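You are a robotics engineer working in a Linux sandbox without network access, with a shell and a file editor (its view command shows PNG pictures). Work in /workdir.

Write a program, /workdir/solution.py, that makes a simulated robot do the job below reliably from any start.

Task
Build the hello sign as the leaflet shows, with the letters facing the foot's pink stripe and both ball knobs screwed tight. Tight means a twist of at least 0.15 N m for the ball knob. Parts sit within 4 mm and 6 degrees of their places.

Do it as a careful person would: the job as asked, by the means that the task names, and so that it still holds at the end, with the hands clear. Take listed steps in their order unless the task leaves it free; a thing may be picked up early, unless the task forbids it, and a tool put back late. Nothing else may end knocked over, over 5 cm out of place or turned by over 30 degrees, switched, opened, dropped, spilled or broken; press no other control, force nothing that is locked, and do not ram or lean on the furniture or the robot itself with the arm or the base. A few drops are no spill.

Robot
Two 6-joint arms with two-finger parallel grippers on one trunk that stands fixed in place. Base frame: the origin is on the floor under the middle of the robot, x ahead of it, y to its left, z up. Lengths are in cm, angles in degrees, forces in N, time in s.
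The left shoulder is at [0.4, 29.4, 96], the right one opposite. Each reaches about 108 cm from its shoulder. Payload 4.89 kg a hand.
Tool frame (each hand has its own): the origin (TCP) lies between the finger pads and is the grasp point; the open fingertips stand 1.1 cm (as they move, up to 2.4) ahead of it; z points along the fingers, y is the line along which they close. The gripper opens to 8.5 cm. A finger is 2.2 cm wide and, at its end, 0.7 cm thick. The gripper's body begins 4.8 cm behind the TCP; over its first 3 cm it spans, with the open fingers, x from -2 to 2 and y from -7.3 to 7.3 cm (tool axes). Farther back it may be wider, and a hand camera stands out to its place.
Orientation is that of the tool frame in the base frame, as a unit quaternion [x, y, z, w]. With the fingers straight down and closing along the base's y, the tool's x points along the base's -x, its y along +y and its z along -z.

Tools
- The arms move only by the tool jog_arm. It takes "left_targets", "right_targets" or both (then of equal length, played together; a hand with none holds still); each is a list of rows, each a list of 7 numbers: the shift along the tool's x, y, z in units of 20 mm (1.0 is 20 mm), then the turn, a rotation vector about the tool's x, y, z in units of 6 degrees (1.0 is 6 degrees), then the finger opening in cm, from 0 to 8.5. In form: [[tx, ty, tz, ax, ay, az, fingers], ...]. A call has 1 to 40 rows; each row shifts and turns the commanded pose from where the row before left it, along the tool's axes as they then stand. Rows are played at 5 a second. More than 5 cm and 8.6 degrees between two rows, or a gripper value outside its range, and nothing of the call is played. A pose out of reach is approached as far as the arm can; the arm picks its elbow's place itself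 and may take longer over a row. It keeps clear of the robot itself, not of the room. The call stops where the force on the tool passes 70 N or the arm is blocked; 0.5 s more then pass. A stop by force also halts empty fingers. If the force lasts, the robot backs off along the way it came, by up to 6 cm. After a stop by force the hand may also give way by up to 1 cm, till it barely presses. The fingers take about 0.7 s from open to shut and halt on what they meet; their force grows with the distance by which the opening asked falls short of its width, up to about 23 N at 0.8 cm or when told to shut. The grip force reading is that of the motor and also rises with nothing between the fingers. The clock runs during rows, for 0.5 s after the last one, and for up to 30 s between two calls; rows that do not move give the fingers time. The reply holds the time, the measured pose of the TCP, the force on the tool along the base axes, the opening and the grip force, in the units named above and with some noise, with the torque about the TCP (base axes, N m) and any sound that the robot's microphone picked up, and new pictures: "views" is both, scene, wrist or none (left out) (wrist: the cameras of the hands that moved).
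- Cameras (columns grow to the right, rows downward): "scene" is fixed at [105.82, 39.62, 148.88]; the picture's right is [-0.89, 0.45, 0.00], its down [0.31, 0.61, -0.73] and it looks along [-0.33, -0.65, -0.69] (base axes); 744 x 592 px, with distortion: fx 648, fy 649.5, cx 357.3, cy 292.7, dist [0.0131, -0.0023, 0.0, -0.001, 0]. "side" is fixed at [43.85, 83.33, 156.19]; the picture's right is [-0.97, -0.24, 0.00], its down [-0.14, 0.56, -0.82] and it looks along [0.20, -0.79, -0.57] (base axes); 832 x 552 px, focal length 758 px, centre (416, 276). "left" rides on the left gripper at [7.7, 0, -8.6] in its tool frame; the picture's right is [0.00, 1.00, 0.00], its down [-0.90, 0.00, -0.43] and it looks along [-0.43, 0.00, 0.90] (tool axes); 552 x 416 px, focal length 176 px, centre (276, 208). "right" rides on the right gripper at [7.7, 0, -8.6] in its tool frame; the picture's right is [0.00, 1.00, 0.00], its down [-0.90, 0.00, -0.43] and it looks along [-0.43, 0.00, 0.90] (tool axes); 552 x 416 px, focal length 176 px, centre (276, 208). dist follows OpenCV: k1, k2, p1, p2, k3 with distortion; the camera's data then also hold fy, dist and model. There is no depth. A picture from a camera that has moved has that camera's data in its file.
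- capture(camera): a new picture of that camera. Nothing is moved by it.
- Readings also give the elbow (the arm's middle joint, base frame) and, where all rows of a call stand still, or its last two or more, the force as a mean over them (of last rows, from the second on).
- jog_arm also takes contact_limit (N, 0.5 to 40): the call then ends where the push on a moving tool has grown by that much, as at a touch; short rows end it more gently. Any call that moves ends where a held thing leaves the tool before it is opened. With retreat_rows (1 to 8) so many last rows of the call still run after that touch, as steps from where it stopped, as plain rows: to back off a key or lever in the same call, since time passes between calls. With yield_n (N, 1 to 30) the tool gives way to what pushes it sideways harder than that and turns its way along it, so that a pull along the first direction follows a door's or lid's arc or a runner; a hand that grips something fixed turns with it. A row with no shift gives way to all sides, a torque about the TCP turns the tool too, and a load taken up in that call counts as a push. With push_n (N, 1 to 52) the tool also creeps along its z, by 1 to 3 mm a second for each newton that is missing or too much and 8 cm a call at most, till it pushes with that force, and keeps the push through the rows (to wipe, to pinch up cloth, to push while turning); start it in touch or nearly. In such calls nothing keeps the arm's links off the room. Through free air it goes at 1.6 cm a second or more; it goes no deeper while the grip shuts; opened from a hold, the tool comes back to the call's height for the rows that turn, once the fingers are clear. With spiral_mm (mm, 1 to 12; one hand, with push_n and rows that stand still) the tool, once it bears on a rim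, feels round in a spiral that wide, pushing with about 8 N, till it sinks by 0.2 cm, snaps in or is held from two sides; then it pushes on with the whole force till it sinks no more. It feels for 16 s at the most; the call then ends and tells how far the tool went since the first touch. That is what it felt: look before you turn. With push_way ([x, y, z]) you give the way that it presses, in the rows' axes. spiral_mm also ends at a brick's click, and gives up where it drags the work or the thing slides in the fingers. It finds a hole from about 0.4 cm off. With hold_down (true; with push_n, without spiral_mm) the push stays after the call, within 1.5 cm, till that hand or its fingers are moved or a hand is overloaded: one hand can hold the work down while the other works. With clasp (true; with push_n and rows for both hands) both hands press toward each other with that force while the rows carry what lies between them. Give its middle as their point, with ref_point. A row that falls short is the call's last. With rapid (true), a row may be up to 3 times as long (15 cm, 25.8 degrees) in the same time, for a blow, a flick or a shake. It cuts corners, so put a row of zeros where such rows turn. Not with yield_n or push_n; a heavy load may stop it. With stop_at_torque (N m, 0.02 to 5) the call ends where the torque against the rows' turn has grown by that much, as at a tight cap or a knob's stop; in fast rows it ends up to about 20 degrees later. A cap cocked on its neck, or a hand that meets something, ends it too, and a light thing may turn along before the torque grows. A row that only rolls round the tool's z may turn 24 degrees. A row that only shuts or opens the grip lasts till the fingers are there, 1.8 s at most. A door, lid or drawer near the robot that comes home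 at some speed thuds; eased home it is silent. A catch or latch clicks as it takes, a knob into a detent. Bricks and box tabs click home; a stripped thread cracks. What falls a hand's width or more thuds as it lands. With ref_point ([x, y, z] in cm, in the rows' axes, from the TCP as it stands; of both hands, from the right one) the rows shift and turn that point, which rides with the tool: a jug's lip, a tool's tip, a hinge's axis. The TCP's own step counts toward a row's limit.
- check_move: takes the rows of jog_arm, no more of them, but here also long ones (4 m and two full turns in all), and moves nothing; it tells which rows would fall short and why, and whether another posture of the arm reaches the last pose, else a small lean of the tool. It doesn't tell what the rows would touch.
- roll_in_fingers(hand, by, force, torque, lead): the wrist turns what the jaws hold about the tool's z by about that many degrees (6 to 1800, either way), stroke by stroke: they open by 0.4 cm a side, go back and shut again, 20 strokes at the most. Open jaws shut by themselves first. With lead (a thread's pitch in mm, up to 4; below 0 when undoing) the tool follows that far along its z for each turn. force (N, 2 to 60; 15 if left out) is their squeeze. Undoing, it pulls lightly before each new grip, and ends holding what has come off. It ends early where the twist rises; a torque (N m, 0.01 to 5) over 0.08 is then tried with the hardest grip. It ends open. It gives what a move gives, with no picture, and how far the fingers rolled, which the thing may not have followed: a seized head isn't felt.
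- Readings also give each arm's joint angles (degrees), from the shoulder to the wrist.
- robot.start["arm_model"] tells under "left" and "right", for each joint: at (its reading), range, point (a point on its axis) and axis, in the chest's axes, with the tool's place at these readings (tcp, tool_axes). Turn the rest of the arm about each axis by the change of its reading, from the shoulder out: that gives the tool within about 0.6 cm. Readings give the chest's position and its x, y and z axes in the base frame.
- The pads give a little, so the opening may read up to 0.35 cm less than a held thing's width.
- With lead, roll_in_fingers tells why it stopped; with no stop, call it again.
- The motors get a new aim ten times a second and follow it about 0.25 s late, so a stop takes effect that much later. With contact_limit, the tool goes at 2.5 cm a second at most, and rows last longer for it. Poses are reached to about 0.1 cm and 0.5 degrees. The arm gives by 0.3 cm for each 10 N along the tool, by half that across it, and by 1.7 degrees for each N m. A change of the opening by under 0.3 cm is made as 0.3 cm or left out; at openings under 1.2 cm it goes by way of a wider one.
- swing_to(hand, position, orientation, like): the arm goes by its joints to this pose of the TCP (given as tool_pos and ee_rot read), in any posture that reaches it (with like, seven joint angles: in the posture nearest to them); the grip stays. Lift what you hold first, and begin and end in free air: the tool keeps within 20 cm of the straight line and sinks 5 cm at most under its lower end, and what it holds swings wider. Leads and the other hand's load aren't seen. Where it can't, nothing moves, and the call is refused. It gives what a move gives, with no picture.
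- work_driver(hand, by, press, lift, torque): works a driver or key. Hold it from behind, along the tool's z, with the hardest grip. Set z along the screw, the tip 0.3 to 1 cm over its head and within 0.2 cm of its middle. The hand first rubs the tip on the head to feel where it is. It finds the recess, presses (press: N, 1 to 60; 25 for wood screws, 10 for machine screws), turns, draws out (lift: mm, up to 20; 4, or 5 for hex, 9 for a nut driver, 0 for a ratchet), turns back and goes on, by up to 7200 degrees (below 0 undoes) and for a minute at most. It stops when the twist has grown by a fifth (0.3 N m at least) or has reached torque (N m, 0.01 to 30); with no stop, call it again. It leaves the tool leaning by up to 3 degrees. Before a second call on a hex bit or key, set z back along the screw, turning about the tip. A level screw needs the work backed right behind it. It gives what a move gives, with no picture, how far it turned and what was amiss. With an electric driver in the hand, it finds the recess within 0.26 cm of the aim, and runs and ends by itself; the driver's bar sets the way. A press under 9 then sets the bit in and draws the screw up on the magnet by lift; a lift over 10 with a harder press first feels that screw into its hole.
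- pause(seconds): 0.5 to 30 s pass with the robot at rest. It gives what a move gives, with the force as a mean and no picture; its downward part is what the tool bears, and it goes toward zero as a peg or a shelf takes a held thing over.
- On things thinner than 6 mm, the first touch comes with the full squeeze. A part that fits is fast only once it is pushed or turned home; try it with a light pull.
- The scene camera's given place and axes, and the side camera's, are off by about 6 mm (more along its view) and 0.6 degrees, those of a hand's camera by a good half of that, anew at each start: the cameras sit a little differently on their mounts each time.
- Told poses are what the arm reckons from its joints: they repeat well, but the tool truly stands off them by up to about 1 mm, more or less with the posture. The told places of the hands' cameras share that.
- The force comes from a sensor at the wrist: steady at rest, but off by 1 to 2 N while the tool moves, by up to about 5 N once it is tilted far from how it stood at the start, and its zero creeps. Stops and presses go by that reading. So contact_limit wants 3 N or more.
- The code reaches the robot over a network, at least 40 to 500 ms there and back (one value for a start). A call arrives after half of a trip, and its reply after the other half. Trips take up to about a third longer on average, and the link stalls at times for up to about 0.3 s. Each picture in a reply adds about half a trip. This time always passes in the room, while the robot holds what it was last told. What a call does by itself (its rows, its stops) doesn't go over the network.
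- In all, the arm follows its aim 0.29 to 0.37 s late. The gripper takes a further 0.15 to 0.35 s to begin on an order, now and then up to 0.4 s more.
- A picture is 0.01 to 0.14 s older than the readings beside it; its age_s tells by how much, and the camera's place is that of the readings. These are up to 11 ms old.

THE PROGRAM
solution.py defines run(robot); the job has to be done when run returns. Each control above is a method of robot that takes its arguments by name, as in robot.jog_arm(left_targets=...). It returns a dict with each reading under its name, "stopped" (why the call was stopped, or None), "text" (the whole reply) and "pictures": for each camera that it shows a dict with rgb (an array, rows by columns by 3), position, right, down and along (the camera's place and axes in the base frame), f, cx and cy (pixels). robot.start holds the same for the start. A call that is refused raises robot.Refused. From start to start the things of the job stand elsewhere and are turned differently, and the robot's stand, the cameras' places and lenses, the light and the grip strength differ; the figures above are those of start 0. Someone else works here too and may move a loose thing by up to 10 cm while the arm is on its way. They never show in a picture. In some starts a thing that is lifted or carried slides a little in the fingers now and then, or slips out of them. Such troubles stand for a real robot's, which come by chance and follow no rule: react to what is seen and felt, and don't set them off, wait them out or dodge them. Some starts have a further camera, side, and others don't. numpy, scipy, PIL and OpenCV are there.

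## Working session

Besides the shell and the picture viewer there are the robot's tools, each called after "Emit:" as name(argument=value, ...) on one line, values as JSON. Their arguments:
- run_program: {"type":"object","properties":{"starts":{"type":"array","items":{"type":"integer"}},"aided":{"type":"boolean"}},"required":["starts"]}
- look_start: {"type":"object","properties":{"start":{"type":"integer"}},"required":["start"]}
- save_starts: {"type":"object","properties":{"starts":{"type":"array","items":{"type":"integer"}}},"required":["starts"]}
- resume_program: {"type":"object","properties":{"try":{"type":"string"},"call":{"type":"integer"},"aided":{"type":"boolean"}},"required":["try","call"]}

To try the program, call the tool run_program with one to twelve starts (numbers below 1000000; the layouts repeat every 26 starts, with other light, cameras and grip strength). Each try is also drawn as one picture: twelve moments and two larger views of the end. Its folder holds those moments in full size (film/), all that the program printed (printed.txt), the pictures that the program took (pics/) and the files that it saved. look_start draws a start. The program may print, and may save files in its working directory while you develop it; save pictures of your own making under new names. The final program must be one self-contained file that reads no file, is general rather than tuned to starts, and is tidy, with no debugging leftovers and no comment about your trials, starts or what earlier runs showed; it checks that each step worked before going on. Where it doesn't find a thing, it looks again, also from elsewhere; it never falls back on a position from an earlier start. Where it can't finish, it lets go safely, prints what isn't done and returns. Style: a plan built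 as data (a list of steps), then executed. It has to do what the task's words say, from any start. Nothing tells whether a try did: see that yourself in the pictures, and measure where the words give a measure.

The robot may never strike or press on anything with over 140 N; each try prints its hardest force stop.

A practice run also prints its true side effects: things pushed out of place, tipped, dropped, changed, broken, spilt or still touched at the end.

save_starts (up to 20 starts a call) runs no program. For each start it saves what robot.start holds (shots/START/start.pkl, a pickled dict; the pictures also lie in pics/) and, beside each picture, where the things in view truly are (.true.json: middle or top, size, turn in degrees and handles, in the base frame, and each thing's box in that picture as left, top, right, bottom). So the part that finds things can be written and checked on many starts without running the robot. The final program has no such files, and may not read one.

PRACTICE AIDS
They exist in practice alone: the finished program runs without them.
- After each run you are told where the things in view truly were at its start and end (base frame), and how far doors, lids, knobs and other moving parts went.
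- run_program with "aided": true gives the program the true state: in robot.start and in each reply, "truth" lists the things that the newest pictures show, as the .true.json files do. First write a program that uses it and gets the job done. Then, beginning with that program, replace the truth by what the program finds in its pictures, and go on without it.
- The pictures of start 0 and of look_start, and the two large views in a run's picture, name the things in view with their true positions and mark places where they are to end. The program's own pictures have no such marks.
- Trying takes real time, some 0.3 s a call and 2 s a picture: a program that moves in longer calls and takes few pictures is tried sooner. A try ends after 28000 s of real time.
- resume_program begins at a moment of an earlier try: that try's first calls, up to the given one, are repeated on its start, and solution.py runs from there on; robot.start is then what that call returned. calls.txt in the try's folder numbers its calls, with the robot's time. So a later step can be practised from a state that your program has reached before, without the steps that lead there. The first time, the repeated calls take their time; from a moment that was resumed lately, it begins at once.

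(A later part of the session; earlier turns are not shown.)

View /workdir/v/a.png

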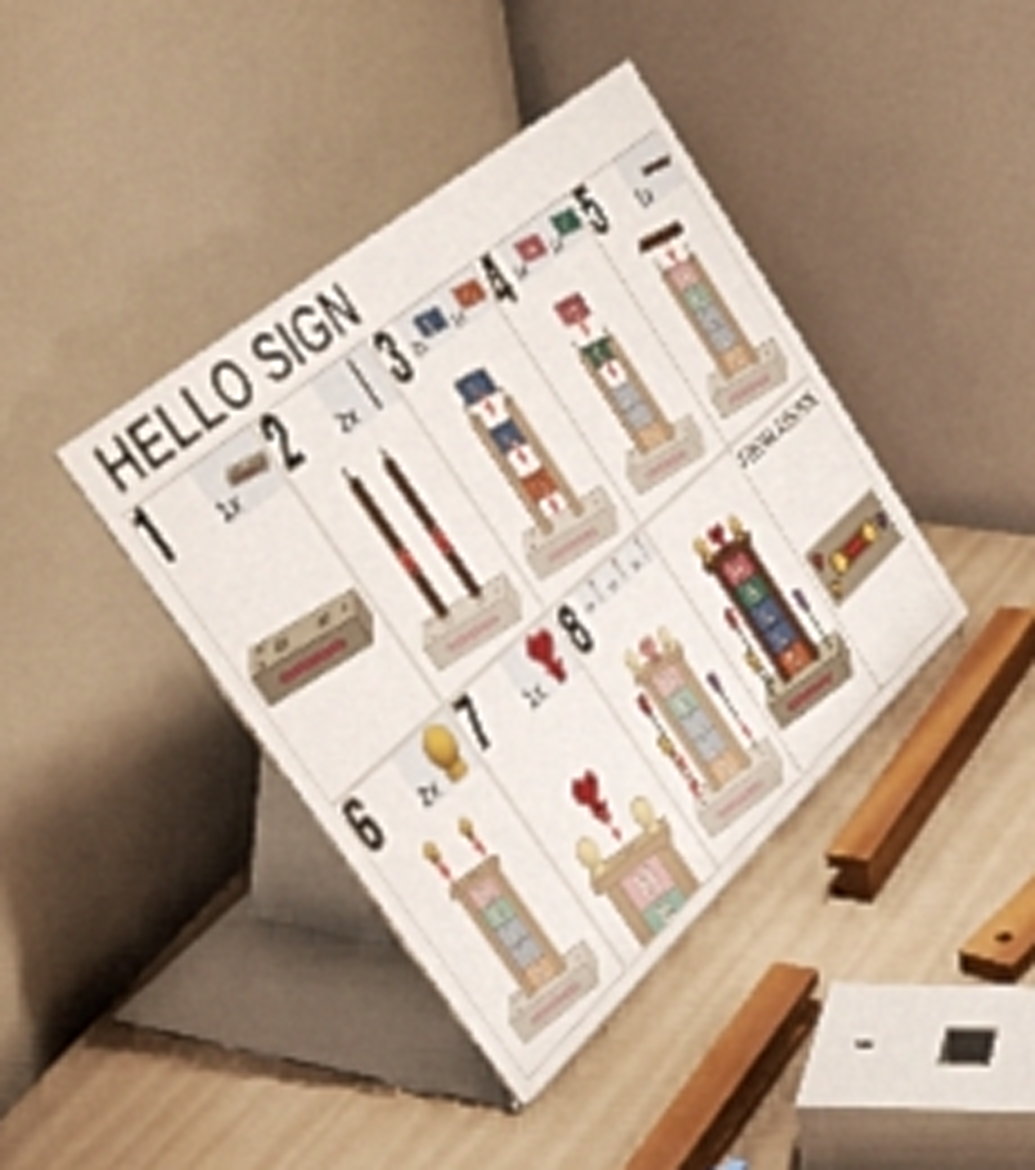

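View /workdir/v/b.png

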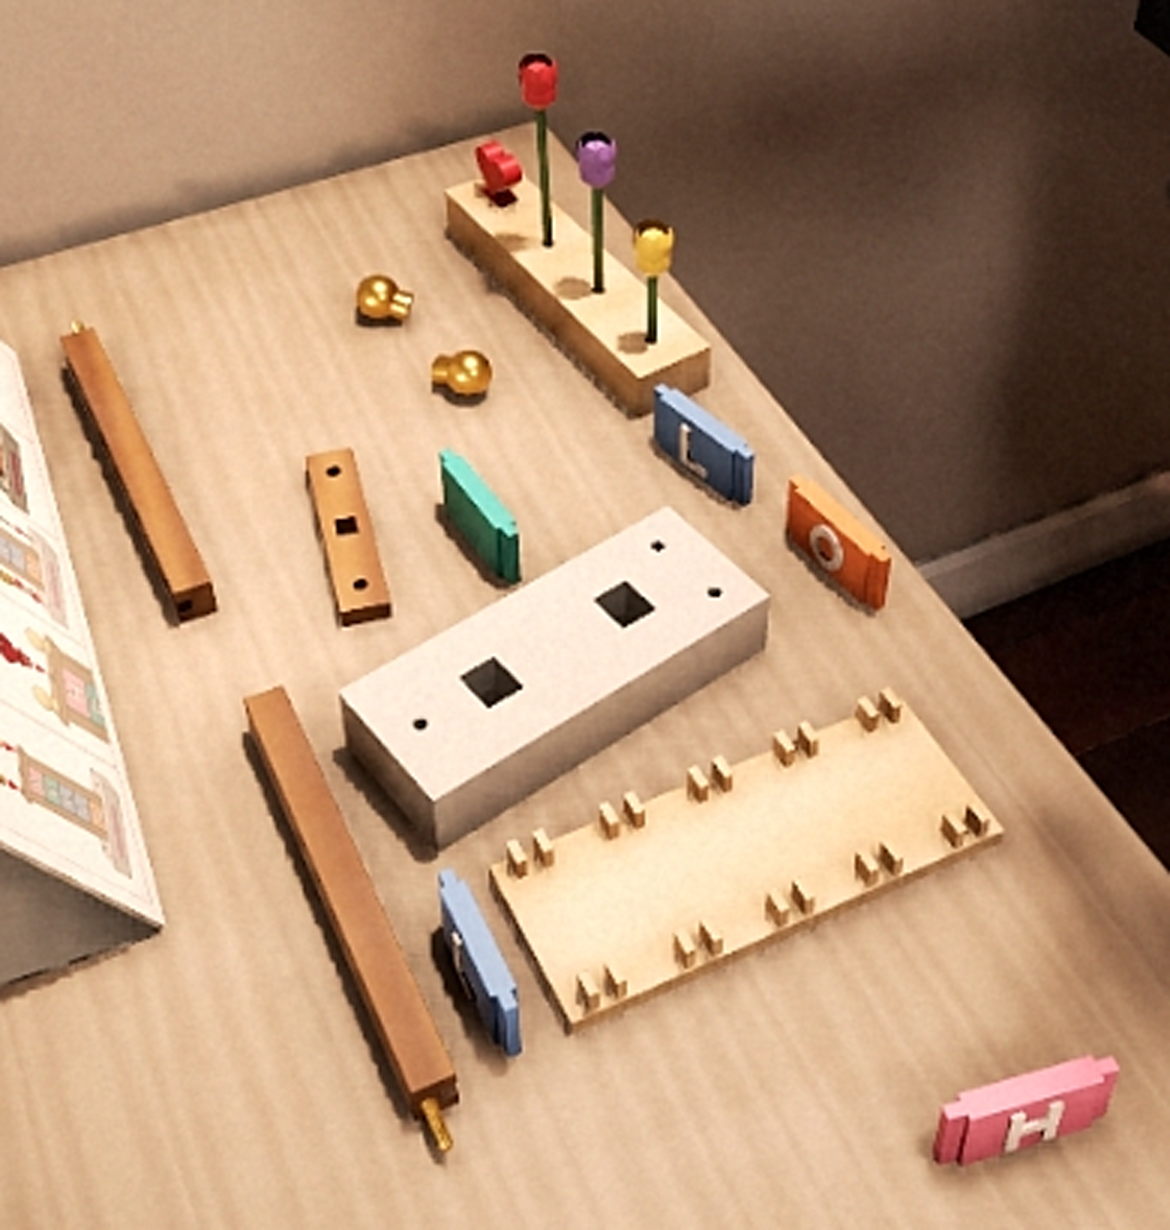

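View /workdir/v/m0.png

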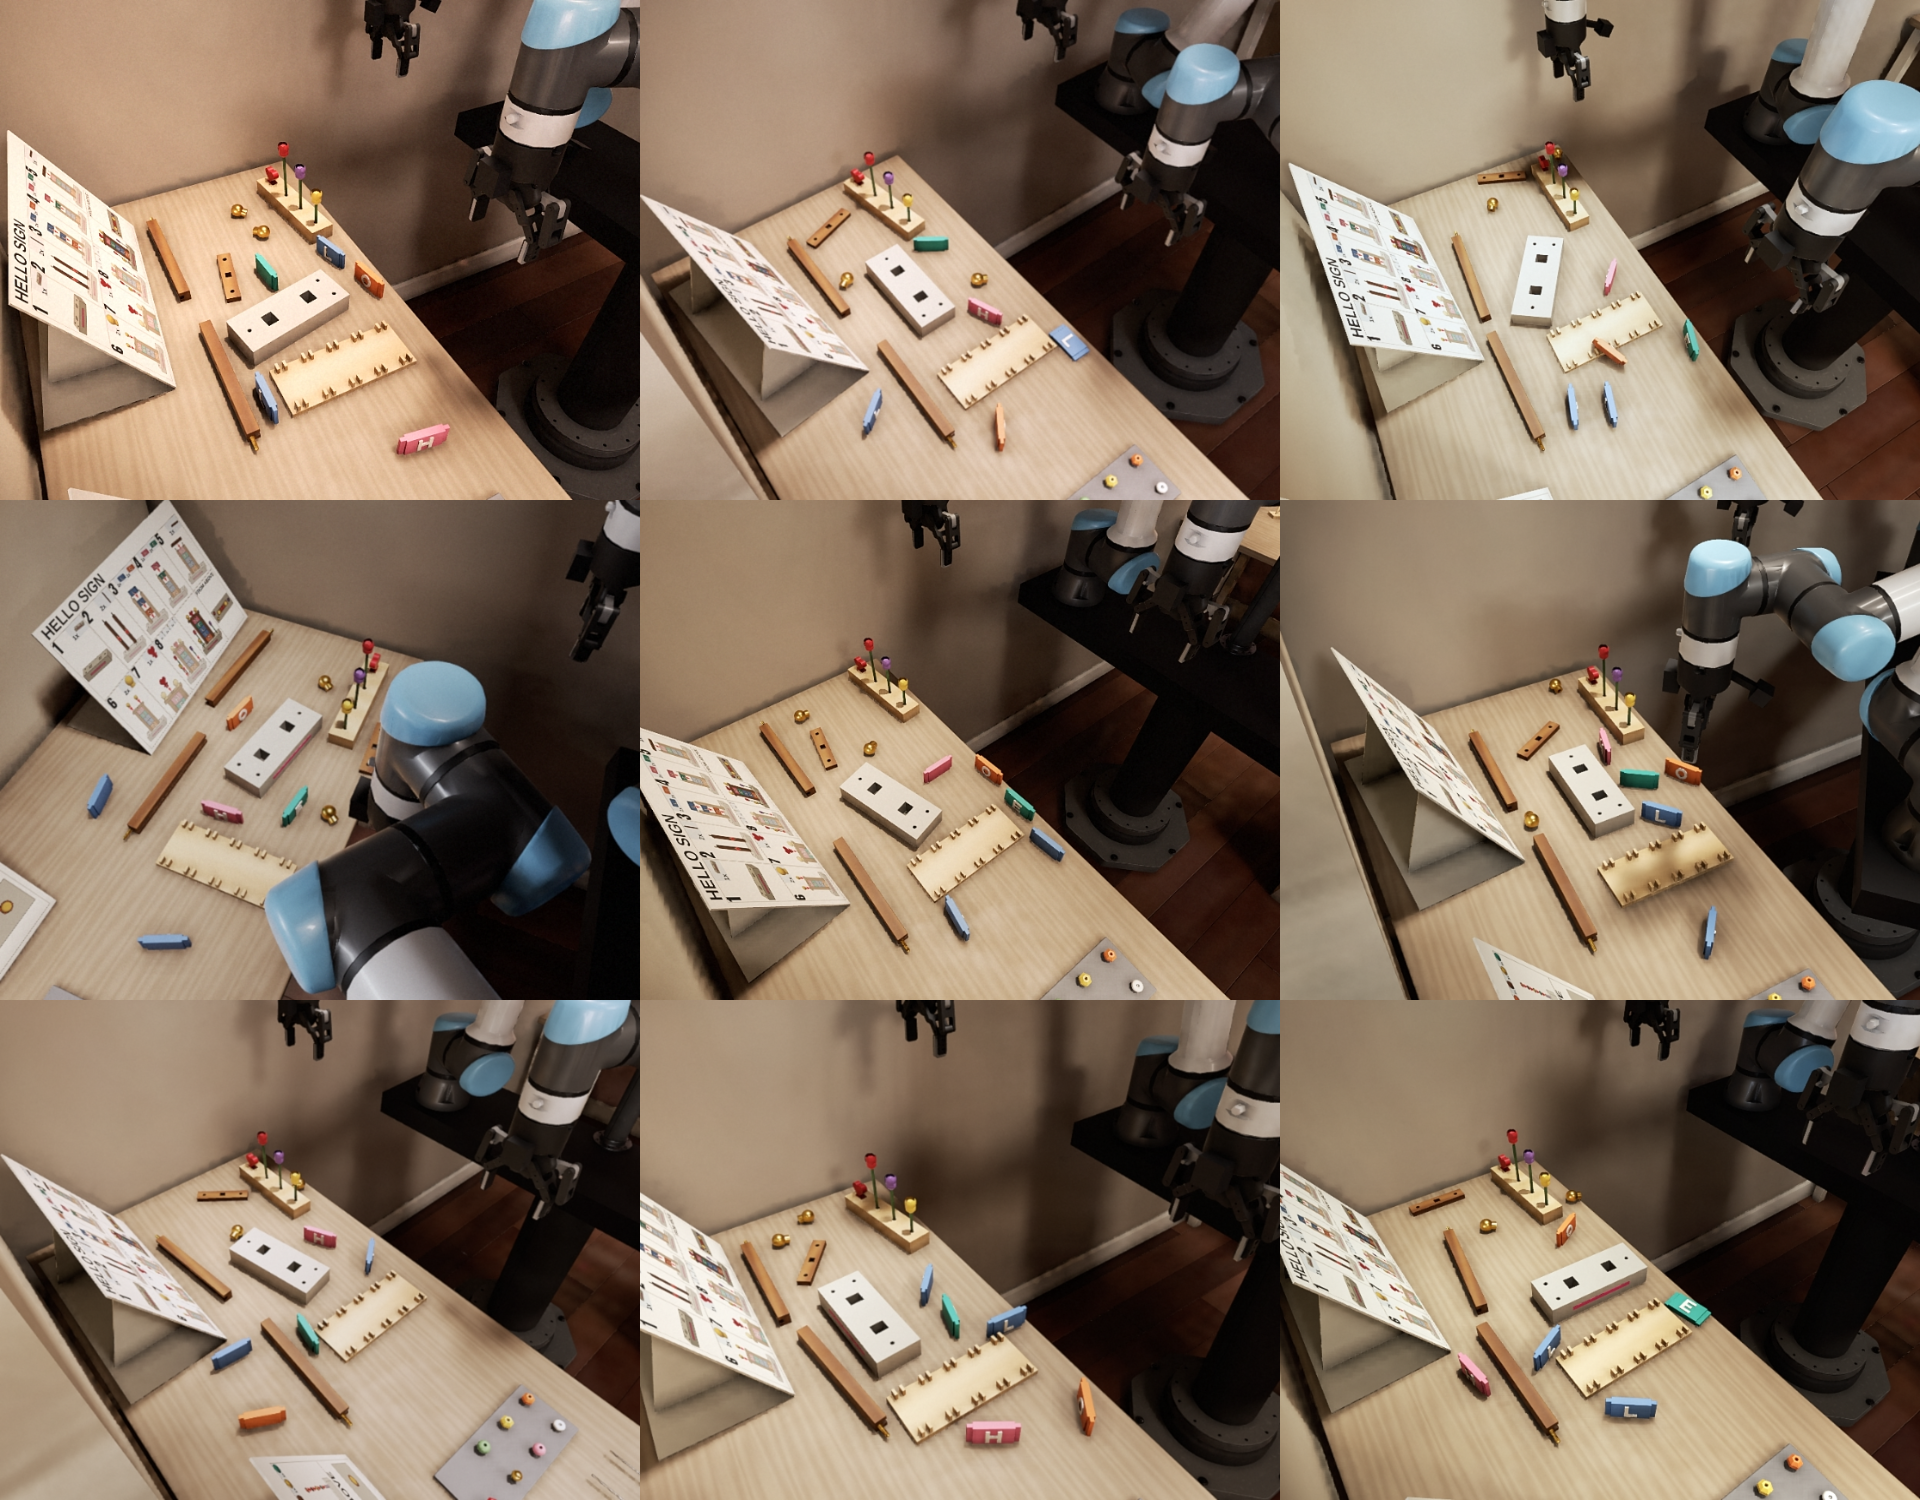

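View /workdir/v/m1.png

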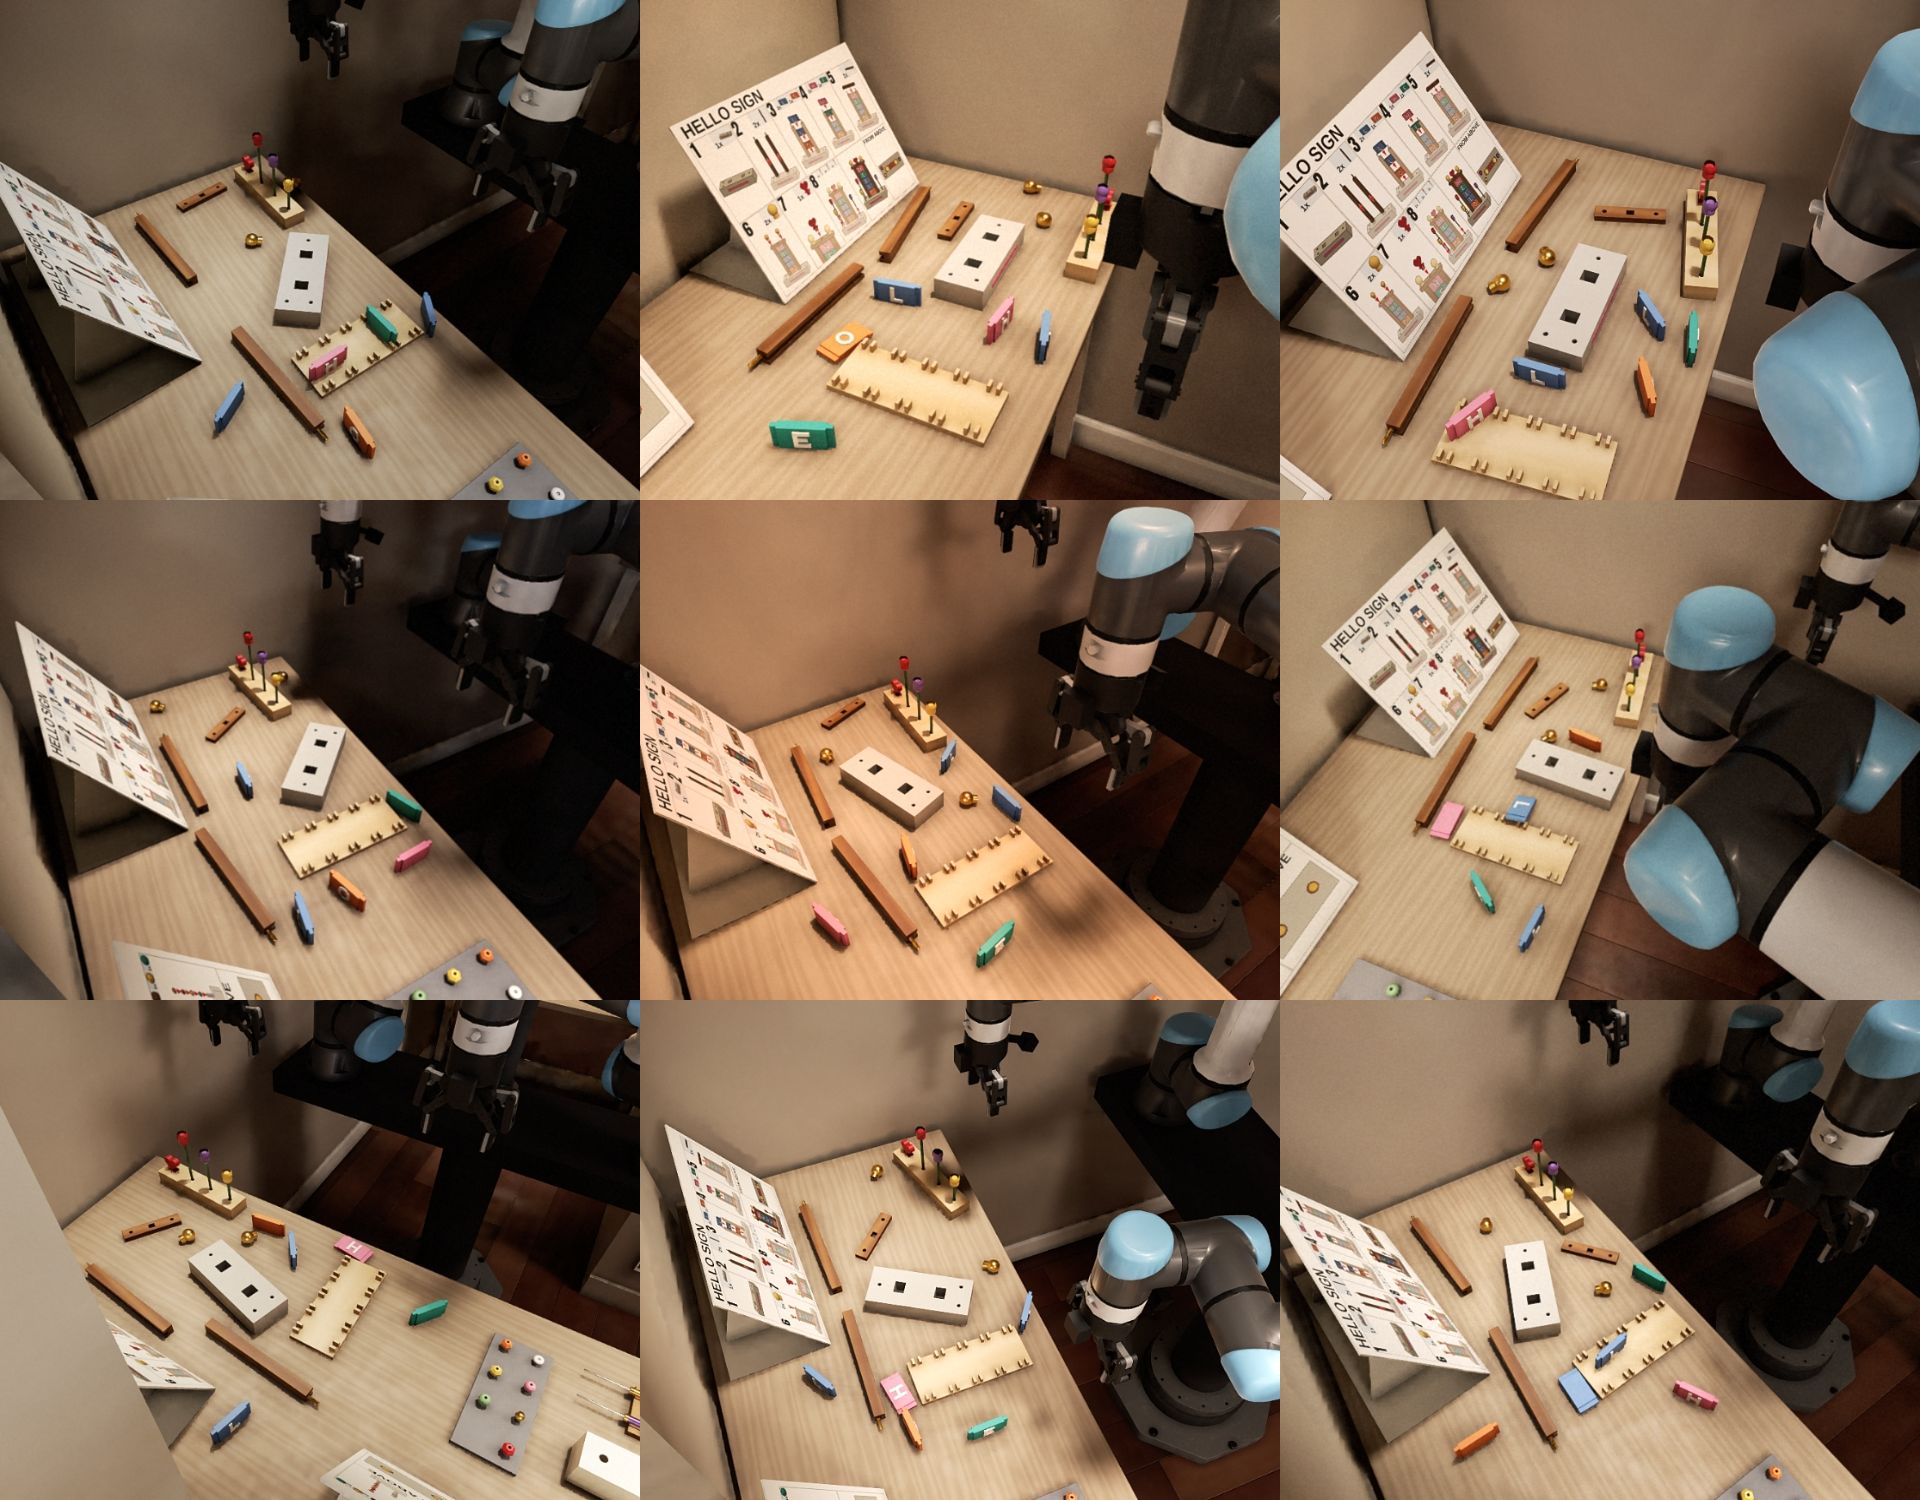

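View /workdir/v/m2.png

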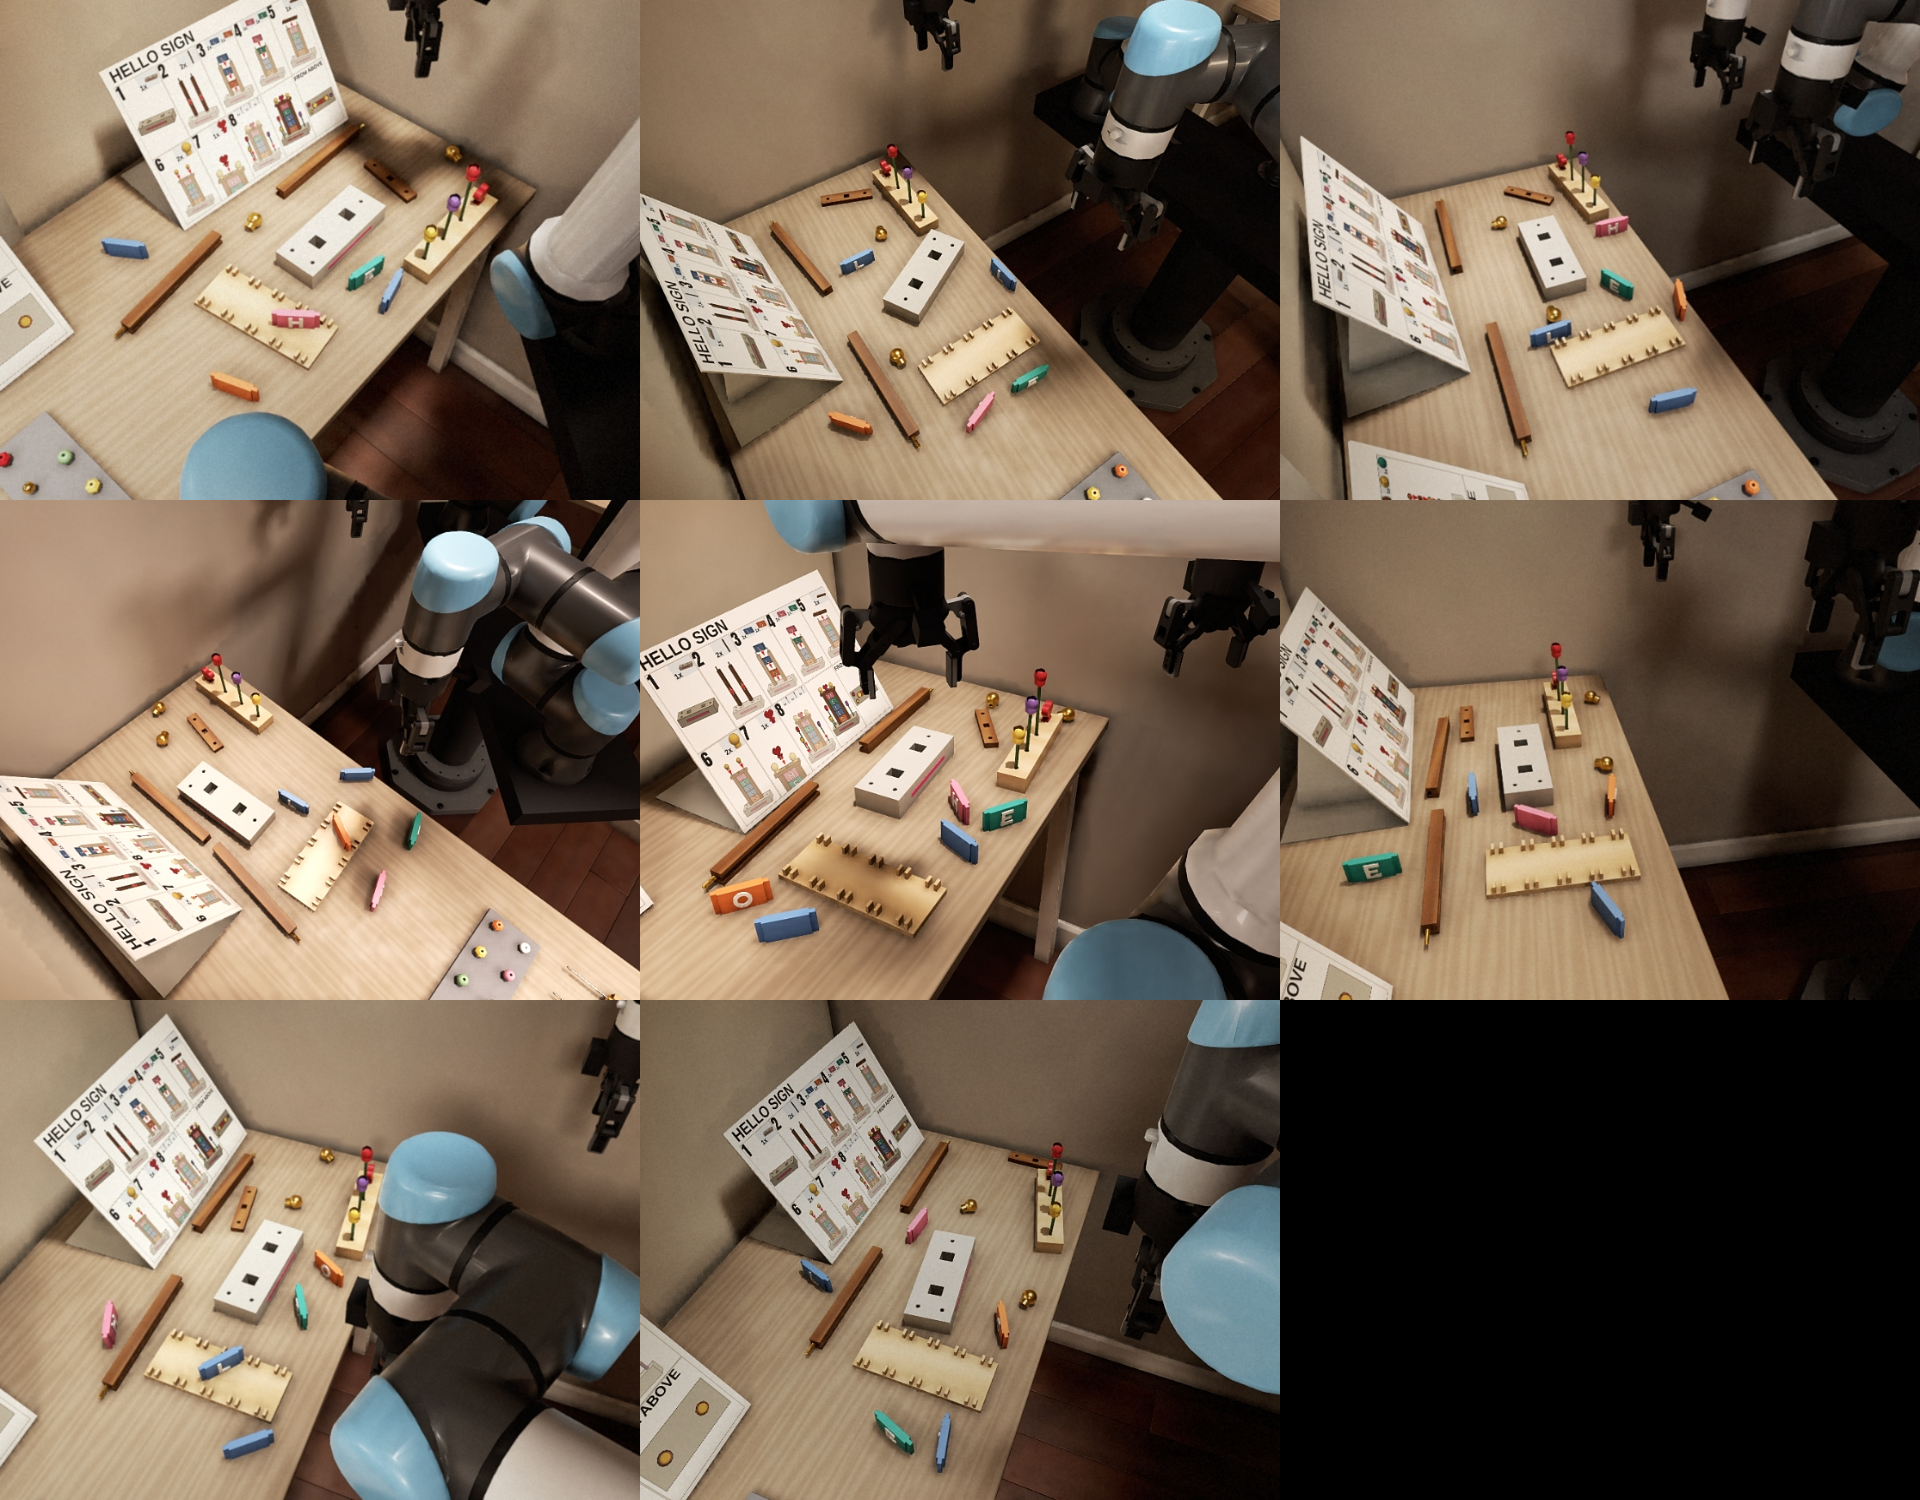

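```bash
cd /workdir; cat > tr.py <<'E'
import json,glob
def truth(i):
    out={}
    for f in glob.glob(f'shots/{i}/pics/*.true.json'):
        for t in json.load(open(f))['things']:
            out[(t['name'],tuple(t['centre']))]=t
    return sorted(out.values(),key=lambda t:t['name'])
E
python3 -c "
from tr import *
for n in ['sign foot','grooved post','top rail','ball knob','letter tile','heart topper','tile holder']:
  print(n)
  for i in range(26):
    T=truth(i)
    print(' ',i,' | '.join('%.0f %.0f %.1f y%d t%d'%(*t['centre'],t['yaw'],t['tilt']) for t in T if t['name']==n))
print({(t['name'],tuple(t['size'])) for i in range(26) for t in truth(i)})
"
```

```text
sign foot
  0 81 -17 76.0 y12 t0
  1 82 -27 76.0 y-89 t0
  2 79 -30 76.0 y56 t0
  3 75 -34 76.0 y-102 t0
  4 89 -16 76.0 y-74 t0
  5 65 44 76.0 y-45 t0
  6 79 -25 76.0 y-77 t0
  7 89 -28 76.0 y92 t0
  8 80 -13 76.0 y177 t0
  9 72 -22 76.0 y-131 t0
  10 85 -32 76.0 y-89 t0
  11 76 -30 76.0 y-90 t0
  12 68 -16 76.0 y46 t0
  13 76 -29 76.0 y-73 t0
  14 78 -16 76.0 y-3 t0
  15 80 -22 76.0 y-107 t0
  16 76 -16 76.0 y-31 t0
  17 80 -20 76.0 y-112 t0
  18 44 -64 76.0 y-134 t0
  19 72 -24 76.0 y29 t0
  20 81 -29 76.0 y-92 t0
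  21 76 48 76.0 y140 t0
  22 69 44 76.0 y-42 t0
  23 81 -28 76.0 y-88 t0
  24 84 -20 76.0 y-92 t0
  25 76 -15 76.0 y-83 t0
grooved post
  0 95 -9 75.2 y179 t90 | 96 -42 75.2 y0 t90
  1 94 -7 75.2 y179 t90 | 95 -42 75.2 y0 t90
  2 93 -11 75.2 y-180 t90 | 91 -39 75.2 y-4 t90
  3 90 -19 75.2 y177 t90 | 91 -51 75.2 y-6 t90
  4 101 -3 75.2 y179 t90 | 100 -41 75.2 y1 t90
  5 61 66 75.2 y-137 t90 | 86 43 75.2 y44 t90
  6 90 -3 75.2 y178 t90 | 92 -37 75.2 y6 t90
  7 97 -20 75.2 y-174 t90 | 100 -49 75.2 y-2 t90
  8 100 -3 75.2 y-180 t90 | 97 -31 75.2 y-9 t90
  9 88 -6 75.2 y-176 t90 | 90 -46 75.2 y4 t90
  10 103 -10 75.2 y176 t90 | 102 -39 75.2 y9 t90
  11 92 -13 75.2 y-178 t90 | 90 -50 75.2 y-4 t90
  12 93 1 75.2 y-172 t90 | 93 -28 75.2 y2 t90
  13 89 -11 75.2 y-175 t90 | 88 -40 75.2 y-5 t90
  14 101 -7 75.2 y-176 t90 | 99 -35 75.2 y-2 t90
  15 90 -10 75.2 y173 t90 | 92 -39 75.2 y-9 t90
  16 91 -5 75.2 y178 t90 | 91 -36 75.2 y2 t90
  17 91 -4 75.2 y177 t90 | 91 -40 75.2 y4 t90
  18 72 -56 75.2 y142 t90 | 44 -84 75.2 y-44 t90
  19 90 -8 75.2 y-180 t90 | 91 -45 75.2 y6 t90
  20 97 -4 75.2 y177 t90 | 98 -45 75.2 y-3 t90
  21 70 67 75.2 y-139 t90 | 89 47 75.2 y47 t90
  22 61 68 75.2 y-132 t90 | 88 41 75.2 y46 t90
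  23 96 -5 75.2 y-180 t90 | 97 -36 75.2 y-3 t90
  24 97 -1 75.2 y-179 t90 | 100 -38 75.2 y-2 t90
  25 91 -6 75.2 y179 t90 | 91 -43 75.2 y1 t90
top rail
  0 87 -31 74.6 y79 t0
  1 86 -52 74.6 y-160 t0
  2 74 -63 74.6 y159 t0
  3 58 -41 74.6 y93 t0
  4 92 -38 74.6 y79 t0
  5 80 32 74.6 y77 t0
  6 74 -52 74.6 y142 t0
  7 90 -48 74.6 y52 t0
  8 92 -54 74.6 y-1 t0
  9 76 -56 74.6 y8 t0
  10 94 -43 74.6 y93 t0
  11 76 -52 74.6 y16 t0
  12 79 -38 74.6 y33 t0
  13 74 -57 74.6 y21 t0
  14 91 -34 74.6 y70 t0
  15 75 -47 74.6 y-33 t0
  16 80 -34 74.6 y45 t0
  17 65 -22 74.6 y-51 t0
  18 32 -77 74.6 y124 t0
  19 75 -54 74.6 y159 t0
  20 78 -51 74.6 y136 t0
  21 82 29 74.6 y126 t0
  22 80 26 74.6 y170 t0
  23 92 -45 74.6 y92 t0
  24 94 -34 74.6 y-79 t0
  25 70 -55 74.6 y180 t0
ball knob
  0 78 -48 75.3 y141 t75 | 76 -40 75.3 y-51 t75
  1 69 -21 75.3 y158 t75 | 91 -37 75.3 y27 t75
  2 58 -64 75.2 y114 t76 | 80 -55 75.3 y56 t75
  3 60 -24 75.3 y146 t75 | 72 -53 75.3 y147 t75
  4 92 -50 75.3 y-106 t75 | 84 -31 75.3 y-149 t75
  5 73 54 75.3 y-51 t75 | 82 14 75.3 y137 t75
  6 58 -43 75.3 y3 t75 | 79 -39 75.3 y21 t75
  7 86 -62 75.3 y30 t75 | 93 -57 75.3 y176 t75
  8 67 -38 75.3 y171 t75 | 87 -39 75.3 y157 t75
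  9 56 -48 75.2 y-13 t76 | 74 -36 75.3 y151 t75
  10 86 -60 75.3 y-157 t75 | 80 -50 75.3 y-55 t75
  11 85 -38 75.3 y-52 t75 | 90 -30 75.3 y42 t75
  12 91 -51 75.3 y144 t75 | 60 -48 75.3 y-88 t75
  13 83 -45 75.3 y92 t75 | 65 -19 75.3 y152 t75
  14 86 -24 75.3 y50 t75 | 82 -43 75.3 y21 t75
  15 74 -39 75.3 y-94 t75 | 68 -28 75.3 y162 t75
  16 60 -18 75.2 y-88 t76 | 74 -50 75.3 y45 t75
  17 68 -13 75.3 y-26 t75 | 80 -41 75.3 y-116 t75
  18 19 -83 75.3 y124 t75 | 58 -68 75.3 y53 t75
  19 86 -12 75.3 y91 t75 | 74 -40 75.3 y-108 t75
  20 87 -44 75.3 y0 t75 | 86 -15 75.3 y-87 t75
  21 93 22 75.3 y53 t75 | 91 30 75.3 y-100 t75
  22 88 22 75.2 y-163 t76 | 79 10 75.3 y73 t75
  23 67 -26 75.3 y10 t75 | 65 -51 75.3 y145 t75
  24 84 -55 75.3 y156 t75 | 86 -39 75.3 y14 t75
  25 78 -36 75.3 y39 t75 | 61 -18 75.3 y72 t75
letter tile
  0 64 -18 75.9 y99 t0 | 67 -28 75.9 y105 t0 | 91 -4 75.9 y89 t0 | 80 -28 75.9 y-84 t0 | 74 13 75.9 y170 t0
  1 86 7 75.9 y-125 t0 | 64 1 74.7 y89 t90 | 102 -9 75.9 y-142 t0 | 72 -34 75.9 y-35 t0 | 73 -14 75.9 y112 t0
  2 74 -8 76.8 y-63 t17 | 79 0 75.9 y73 t0 | 85 -2 75.9 y-110 t0 | 59 -3 75.9 y69 t0 | 65 -24 75.9 y46 t0
  3 84 -38 75.9 y-101 t0 | 75 6 75.9 y24 t0 | 99 -12 75.9 y101 t0 | 66 -23 75.9 y-99 t0 | 77 -17 75.9 y-176 t0
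  4 67 -10 75.9 y96 t0 | 70 10 75.9 y-83 t0 | 92 10 75.9 y-99 t0 | 68 0 75.9 y94 t0 | 76 -17 75.9 y2 t0
  5 49 33 75.9 y167 t0 | 37 68 75.9 y-85 t0 | 50 46 75.9 y177 t0 | 57 38 75.9 y10 t0 | 66 31 75.9 y120 t0
  6 101 -1 75.9 y-29 t0 | 63 -14 75.9 y-142 t0 | 98 -14 75.9 y-7 t0 | 85 -8 75.9 y-102 t0 | 67 -25 75.9 y116 t0
  7 71 4 75.9 y55 t0 | 76 -30 75.9 y47 t0 | 70 -14 75.9 y175 t0 | 77 -21 75.9 y-106 t0 | 84 1 75.9 y147 t0
  8 75 -28 75.9 y-150 t0 | 90 11 75.9 y142 t0 | 94 -5 75.9 y-153 t0 | 68 1 74.7 y103 t90 | 106 -7 75.9 y98 t0
  9 83 8 75.9 y84 t0 | 59 -2 75.9 y-123 t0 | 96 -6 75.9 y30 t0 | 68 -4 76.9 y-90 t0 | 80 -3 76.9 y-178 t0
  10 96 -8 74.7 y-104 t90 | 70 -19 75.9 y-77 t0 | 94 -19 75.9 y-170 t0 | 91 9 75.9 y-158 t0 | 77 -20 75.9 y-96 t0
  11 63 -20 75.9 y-60 t0 | 66 -32 75.9 y135 t0 | 78 -17 75.9 y-179 t0 | 59 -30 75.9 y-77 t0 | 83 -8 76.9 y-116 t0
  12 78 12 75.9 y105 t0 | 83 -19 75.9 y-94 t0 | 87 12 75.9 y80 t0 | 60 2 75.9 y-70 t0 | 65 11 75.9 y3 t0
  13 82 -13 75.9 y-105 t0 | 60 -14 75.9 y-88 t0 | 62 -30 75.9 y-143 t0 | 79 7 75.9 y-169 t0 | 97 -9 75.9 y-75 t0
  14 79 -26 75.9 y-8 t0 | 84 -6 75.9 y98 t90 | 73 14 75.9 y-94 t0 | 83 12 75.9 y144 t0 | 96 1 74.7 y95 t90
  15 63 -26 75.9 y-84 t0 | 66 -18 75.9 y-144 t0 | 102 -7 75.9 y167 t0 | 67 11 75.9 y-36 t0 | 59 -8 74.7 y81 t90
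  16 87 9 75.9 y-86 t0 | 58 -5 75.9 y-126 t0 | 100 -5 75.9 y119 t0 | 75 14 75.9 y-179 t0 | 87 2 74.7 y-81 t90
  17 102 0 75.9 y1 t0 | 84 2 74.7 y89 t90 | 75 -0 76.9 y-170 t0 | 59 -10 75.9 y-70 t0 | 68 14 75.9 y118 t0
  18 61 -36 75.9 y-26 t0 | 36 -51 75.9 y59 t0 | 79 -63 75.9 y-12 t0 | 39 -55 75.9 y-145 t0 | 52 -46 76.9 y173 t0
  19 98 -6 75.9 y-51 t0 | 58 -15 75.9 y92 t0 | 82 -35 75.9 y178 t0 | 68 5 75.9 y175 t0 | 79 5 75.9 y18 t0
  20 63 -8 75.9 y-111 t0 | 88 -10 75.9 y180 t0 | 75 9 75.9 y-9 t0 | 72 -16 75.9 y117 t0 | 66 -32 75.9 y177 t0
  21 52 56 76.9 y-71 t0 | 48 42 75.9 y-1 t0 | 62 48 75.9 y145 t0 | 38 56 75.9 y-112 t0 | 46 68 75.9 y-114 t0
  22 48 71 75.9 y-86 t0 | 50 41 75.9 y25 t0 | 41 66 75.9 y88 t0 | 53 32 75.9 y-82 t0 | 58 38 75.9 y-178 t0
  23 67 -17 75.9 y-103 t0 | 73 6 75.9 y-68 t0 | 90 -21 75.9 y93 t0 | 104 -6 75.9 y-175 t0 | 80 -13 75.9 y-33 t0
  24 73 -25 75.9 y150 t0 | 73 10 75.9 y42 t0 | 82 0 76.9 y-127 t0 | 75 -15 75.9 y121 t0 | 103 -0 75.9 y-62 t0
  25 63 -10 75.9 y116 t0 | 65 12 75.9 y103 t0 | 98 -8 75.9 y161 t0 | 72 14 75.9 y160 t0 | 86 -26 75.9 y85 t0
heart topper
  0 68 -52 78.3 y-82 t0
  1 75 -58 78.3 y-81 t0
  2 64 -59 78.3 y-90 t0
  3 64 -59 78.3 y-90 t0
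  4 73 -53 78.3 y-84 t0
  5 74 12 78.3 y-46 t0
  6 64 -54 78.3 y-90 t0
  7 74 -60 78.3 y-81 t0
  8 76 -53 78.3 y-87 t0
  9 64 -55 78.3 y-90 t0
  10 70 -55 78.3 y-89 t0
  11 65 -57 78.3 y-77 t0
  12 69 -53 78.3 y-85 t0
  13 61 -54 78.3 y-93 t0
  14 75 -52 78.3 y-83 t0
  15 60 -53 78.3 y-95 t0
  16 66 -51 78.3 y-74 t0
  17 64 -49 78.3 y-90 t0
  18 18 -69 78.3 y-135 t0
  19 64 -54 78.3 y-90 t0
  20 68 -56 78.3 y-85 t0
  21 81 15 78.3 y-44 t0
  22 76 16 78.3 y-41 t0
  23 72 -53 78.3 y-90 t0
  24 73 -48 78.3 y-84 t0
  25 65 -49 78.3 y-75 t0
tile holder
  0 78 -4 75.1 y-90 t0
  1 78 -4 75.1 y-90 t0
  2 
  3 72 -9 75.1 y-90 t0
  4 
  5 47 56 75.1 y-45 t0
  6 
  7 
  8 
  9 
  10 
  11 
  12 
  13 72 -4 75.1 y-90 t0
  14 
  15 
  16 
  17 
  18 
  19 
  20 
  21 56 60 75.1 y-38 t0
  22 47 56 75.1 y-45 t0
  23 
  24 82 1 75.1 y-90 t0
  25 
{('heart topper', (3.6, 1.4, 4.5)), ('tile holder', (8.8, 22.0, 2.3)), ('wooden tulip', (2.4, 2.4, 15.4)), ('letter tile', (7.4, 1.4, 3.8)), ('sign foot', (20.0, 8.0, 4.0)), ('tulip block', (21.6, 5.0, 3.2)), ('wooden tulip', (2.4, 2.4, 12.9)), ('grooved post', (2.0, 2.4, 24.7)), ('wooden tulip', (2.4, 2.4, 10.4)), ('hexagon bead', (2.0, 2.0, 1.6)), ('top rail', (12.0, 2.6, 1.2)), ('ball knob', (2.7, 2.7, 3.2))}
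```

```bash
cd /workdir; cat > k0.py <<'E'
import pickle,numpy as np
from scipy.spatial.transform import Rotation as Ro
np.set_printoptions(precision=3,suppress=True,linewidth=150)
for i in (0,5,18):
  s=pickle.load(open(f'shots/{i}/start.pkl','rb'))
  for h in ('left','right'):
    m=s['arm_model'][h]
    P=np.array(m['point']);A=np.array(m['axis']);q=np.array(m['at'])
    tcp=np.array(m['tcp']);R=np.array(m['tool_axes']).T
    for j in range(7):
        if j==2: continue
        r=Ro.from_rotvec(A[j]/np.linalg.norm(A[j])*np.radians(-q[j])).as_matrix()
        P[j+1:]=(P[j+1:]-P[j])@r.T+P[j];A[j+1:]=A[j+1:]@r.T
        tcp=r@(tcp-P[j])+P[j];R=r@R
    print(i,h);print(np.hstack([P,A]));print(tcp,R.T.ravel())
E
python3 k0.py | head -40
```

```text
0 left
[[ 6.    42.     0.     0.     0.    -1.   ]
 [ 5.995 28.2    0.    -0.     1.     0.   ]
 [ 5.995 28.2    0.     0.     0.     0.   ]
 [ 6.002 41.302 42.503 -0.     1.     0.   ]
 [ 6.008 41.297 81.7    0.    -1.     0.   ]
 [ 6.014 28.598 81.7    1.     0.     0.   ]
 [16.007 18.606 81.698 -0.     1.    -0.   ]]
[16.008  4.396 81.702] [-1. -0.  0. -0. -0. -1.  0. -1.  0.]
0 right
[[  6.    -42.      0.      0.      0.      1.   ]
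 [  6.003 -28.203   0.     -0.      1.      0.   ]
 [  6.003 -28.203   0.      0.      0.      0.   ]
 [  6.002 -41.299  42.497  -0.      1.      0.   ]
 [  6.    -41.301  81.695   0.     -1.      0.   ]
 [  6.001 -28.6    81.695  -1.     -0.      0.   ]
 [ 16.    -18.598  81.688   0.      1.     -0.   ]]
[16.003 -4.398 81.687] [-1.  0.  0.  0.  0.  1.  0.  1. -0.]
5 left
[[ 6.    42.     0.     0.     0.    -1.   ]
 [ 6.003 28.199  0.    -0.     1.     0.   ]
 [ 6.003 28.199  0.     0.     0.     0.   ]
 [ 5.994 41.301 42.502 -0.     1.    -0.   ]
 [ 5.992 41.297 81.703  0.    -1.    -0.   ]
 [ 5.999 28.6   81.703  1.     0.    -0.   ]
 [15.991 18.594 81.707  0.     1.    -0.   ]]
[15.996  4.394 81.709] [-1.  0. -0.  0. -0. -1. -0. -1.  0.]
5 right
[[  6.    -42.      0.      0.      0.      1.   ]
 [  6.002 -28.201   0.     -0.      1.      0.   ]
 [  6.002 -28.201   0.      0.      0.      0.   ]
 [  6.006 -41.299  42.496  -0.      1.      0.   ]
 [  6.005 -41.304  81.693   0.     -1.     -0.   ]
 [  6.006 -28.602  81.693  -1.     -0.      0.   ]
 [ 15.997 -18.599  81.692  -0.      1.     -0.   ]]
[16.004 -4.399 81.7  ] [-1. -0.  0.  0.  0.  1. -0.  1. -0.]
18 left
[[ 6.    42.     0.     0.     0.    -1.   ]
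 [ 6.005 28.201  0.     0.     1.     0.   ]
 [ 6.005 28.201  0.     0.     0.     0.   ]
```

Emit:
look_start(start=14)

```text
t: 0.0
left_tool_pos: [55.79, 5.14, 107.62]
left_ee_rot: [0.0, 1.0, 0.0, 0.0]
left_contact_force: [0.0, 0.0, 0.0]
left_wrist_torque: [0.0, 0.0, 0.0]
left_finger_gap: 8.5
left_grasp_force: 0.1
left_joint angles: [24.0, 15.9, 0.0, 81.5, 97.4, 90.0, 24.0]
left_elbow: [16.4, 36.59, 136.9]
right_tool_pos: [42.96, -36.0, 103.24]
right_ee_rot: [0.0, 1.0, 0.0, 0.001]
right_contact_force: [0.0, 0.0, 0.0]
right_wrist_torque: [0.0, 0.0, 0.0]
right_finger_gap: 8.5
right_grasp_force: 0.0
right_joint angles: [-11.8, -18.1, 0.0, 121.3, 103.2, 90.0, -11.8]
right_elbow: [-6.8, -38.6, 136.4]
chest position: [-0.02, 0.01, 96.0]
chest axes: [[1.0, 0.0, 0.0], [0.0, 1.0, 0.0], [0.0, 0.0, 1.0]]
pictures: runs/003_start14/pics/000_scene.png, runs/003_start14/pics/000_right.png, runs/003_start14/pics/000_left.png, runs/003_start14/pics/000_side.png
```

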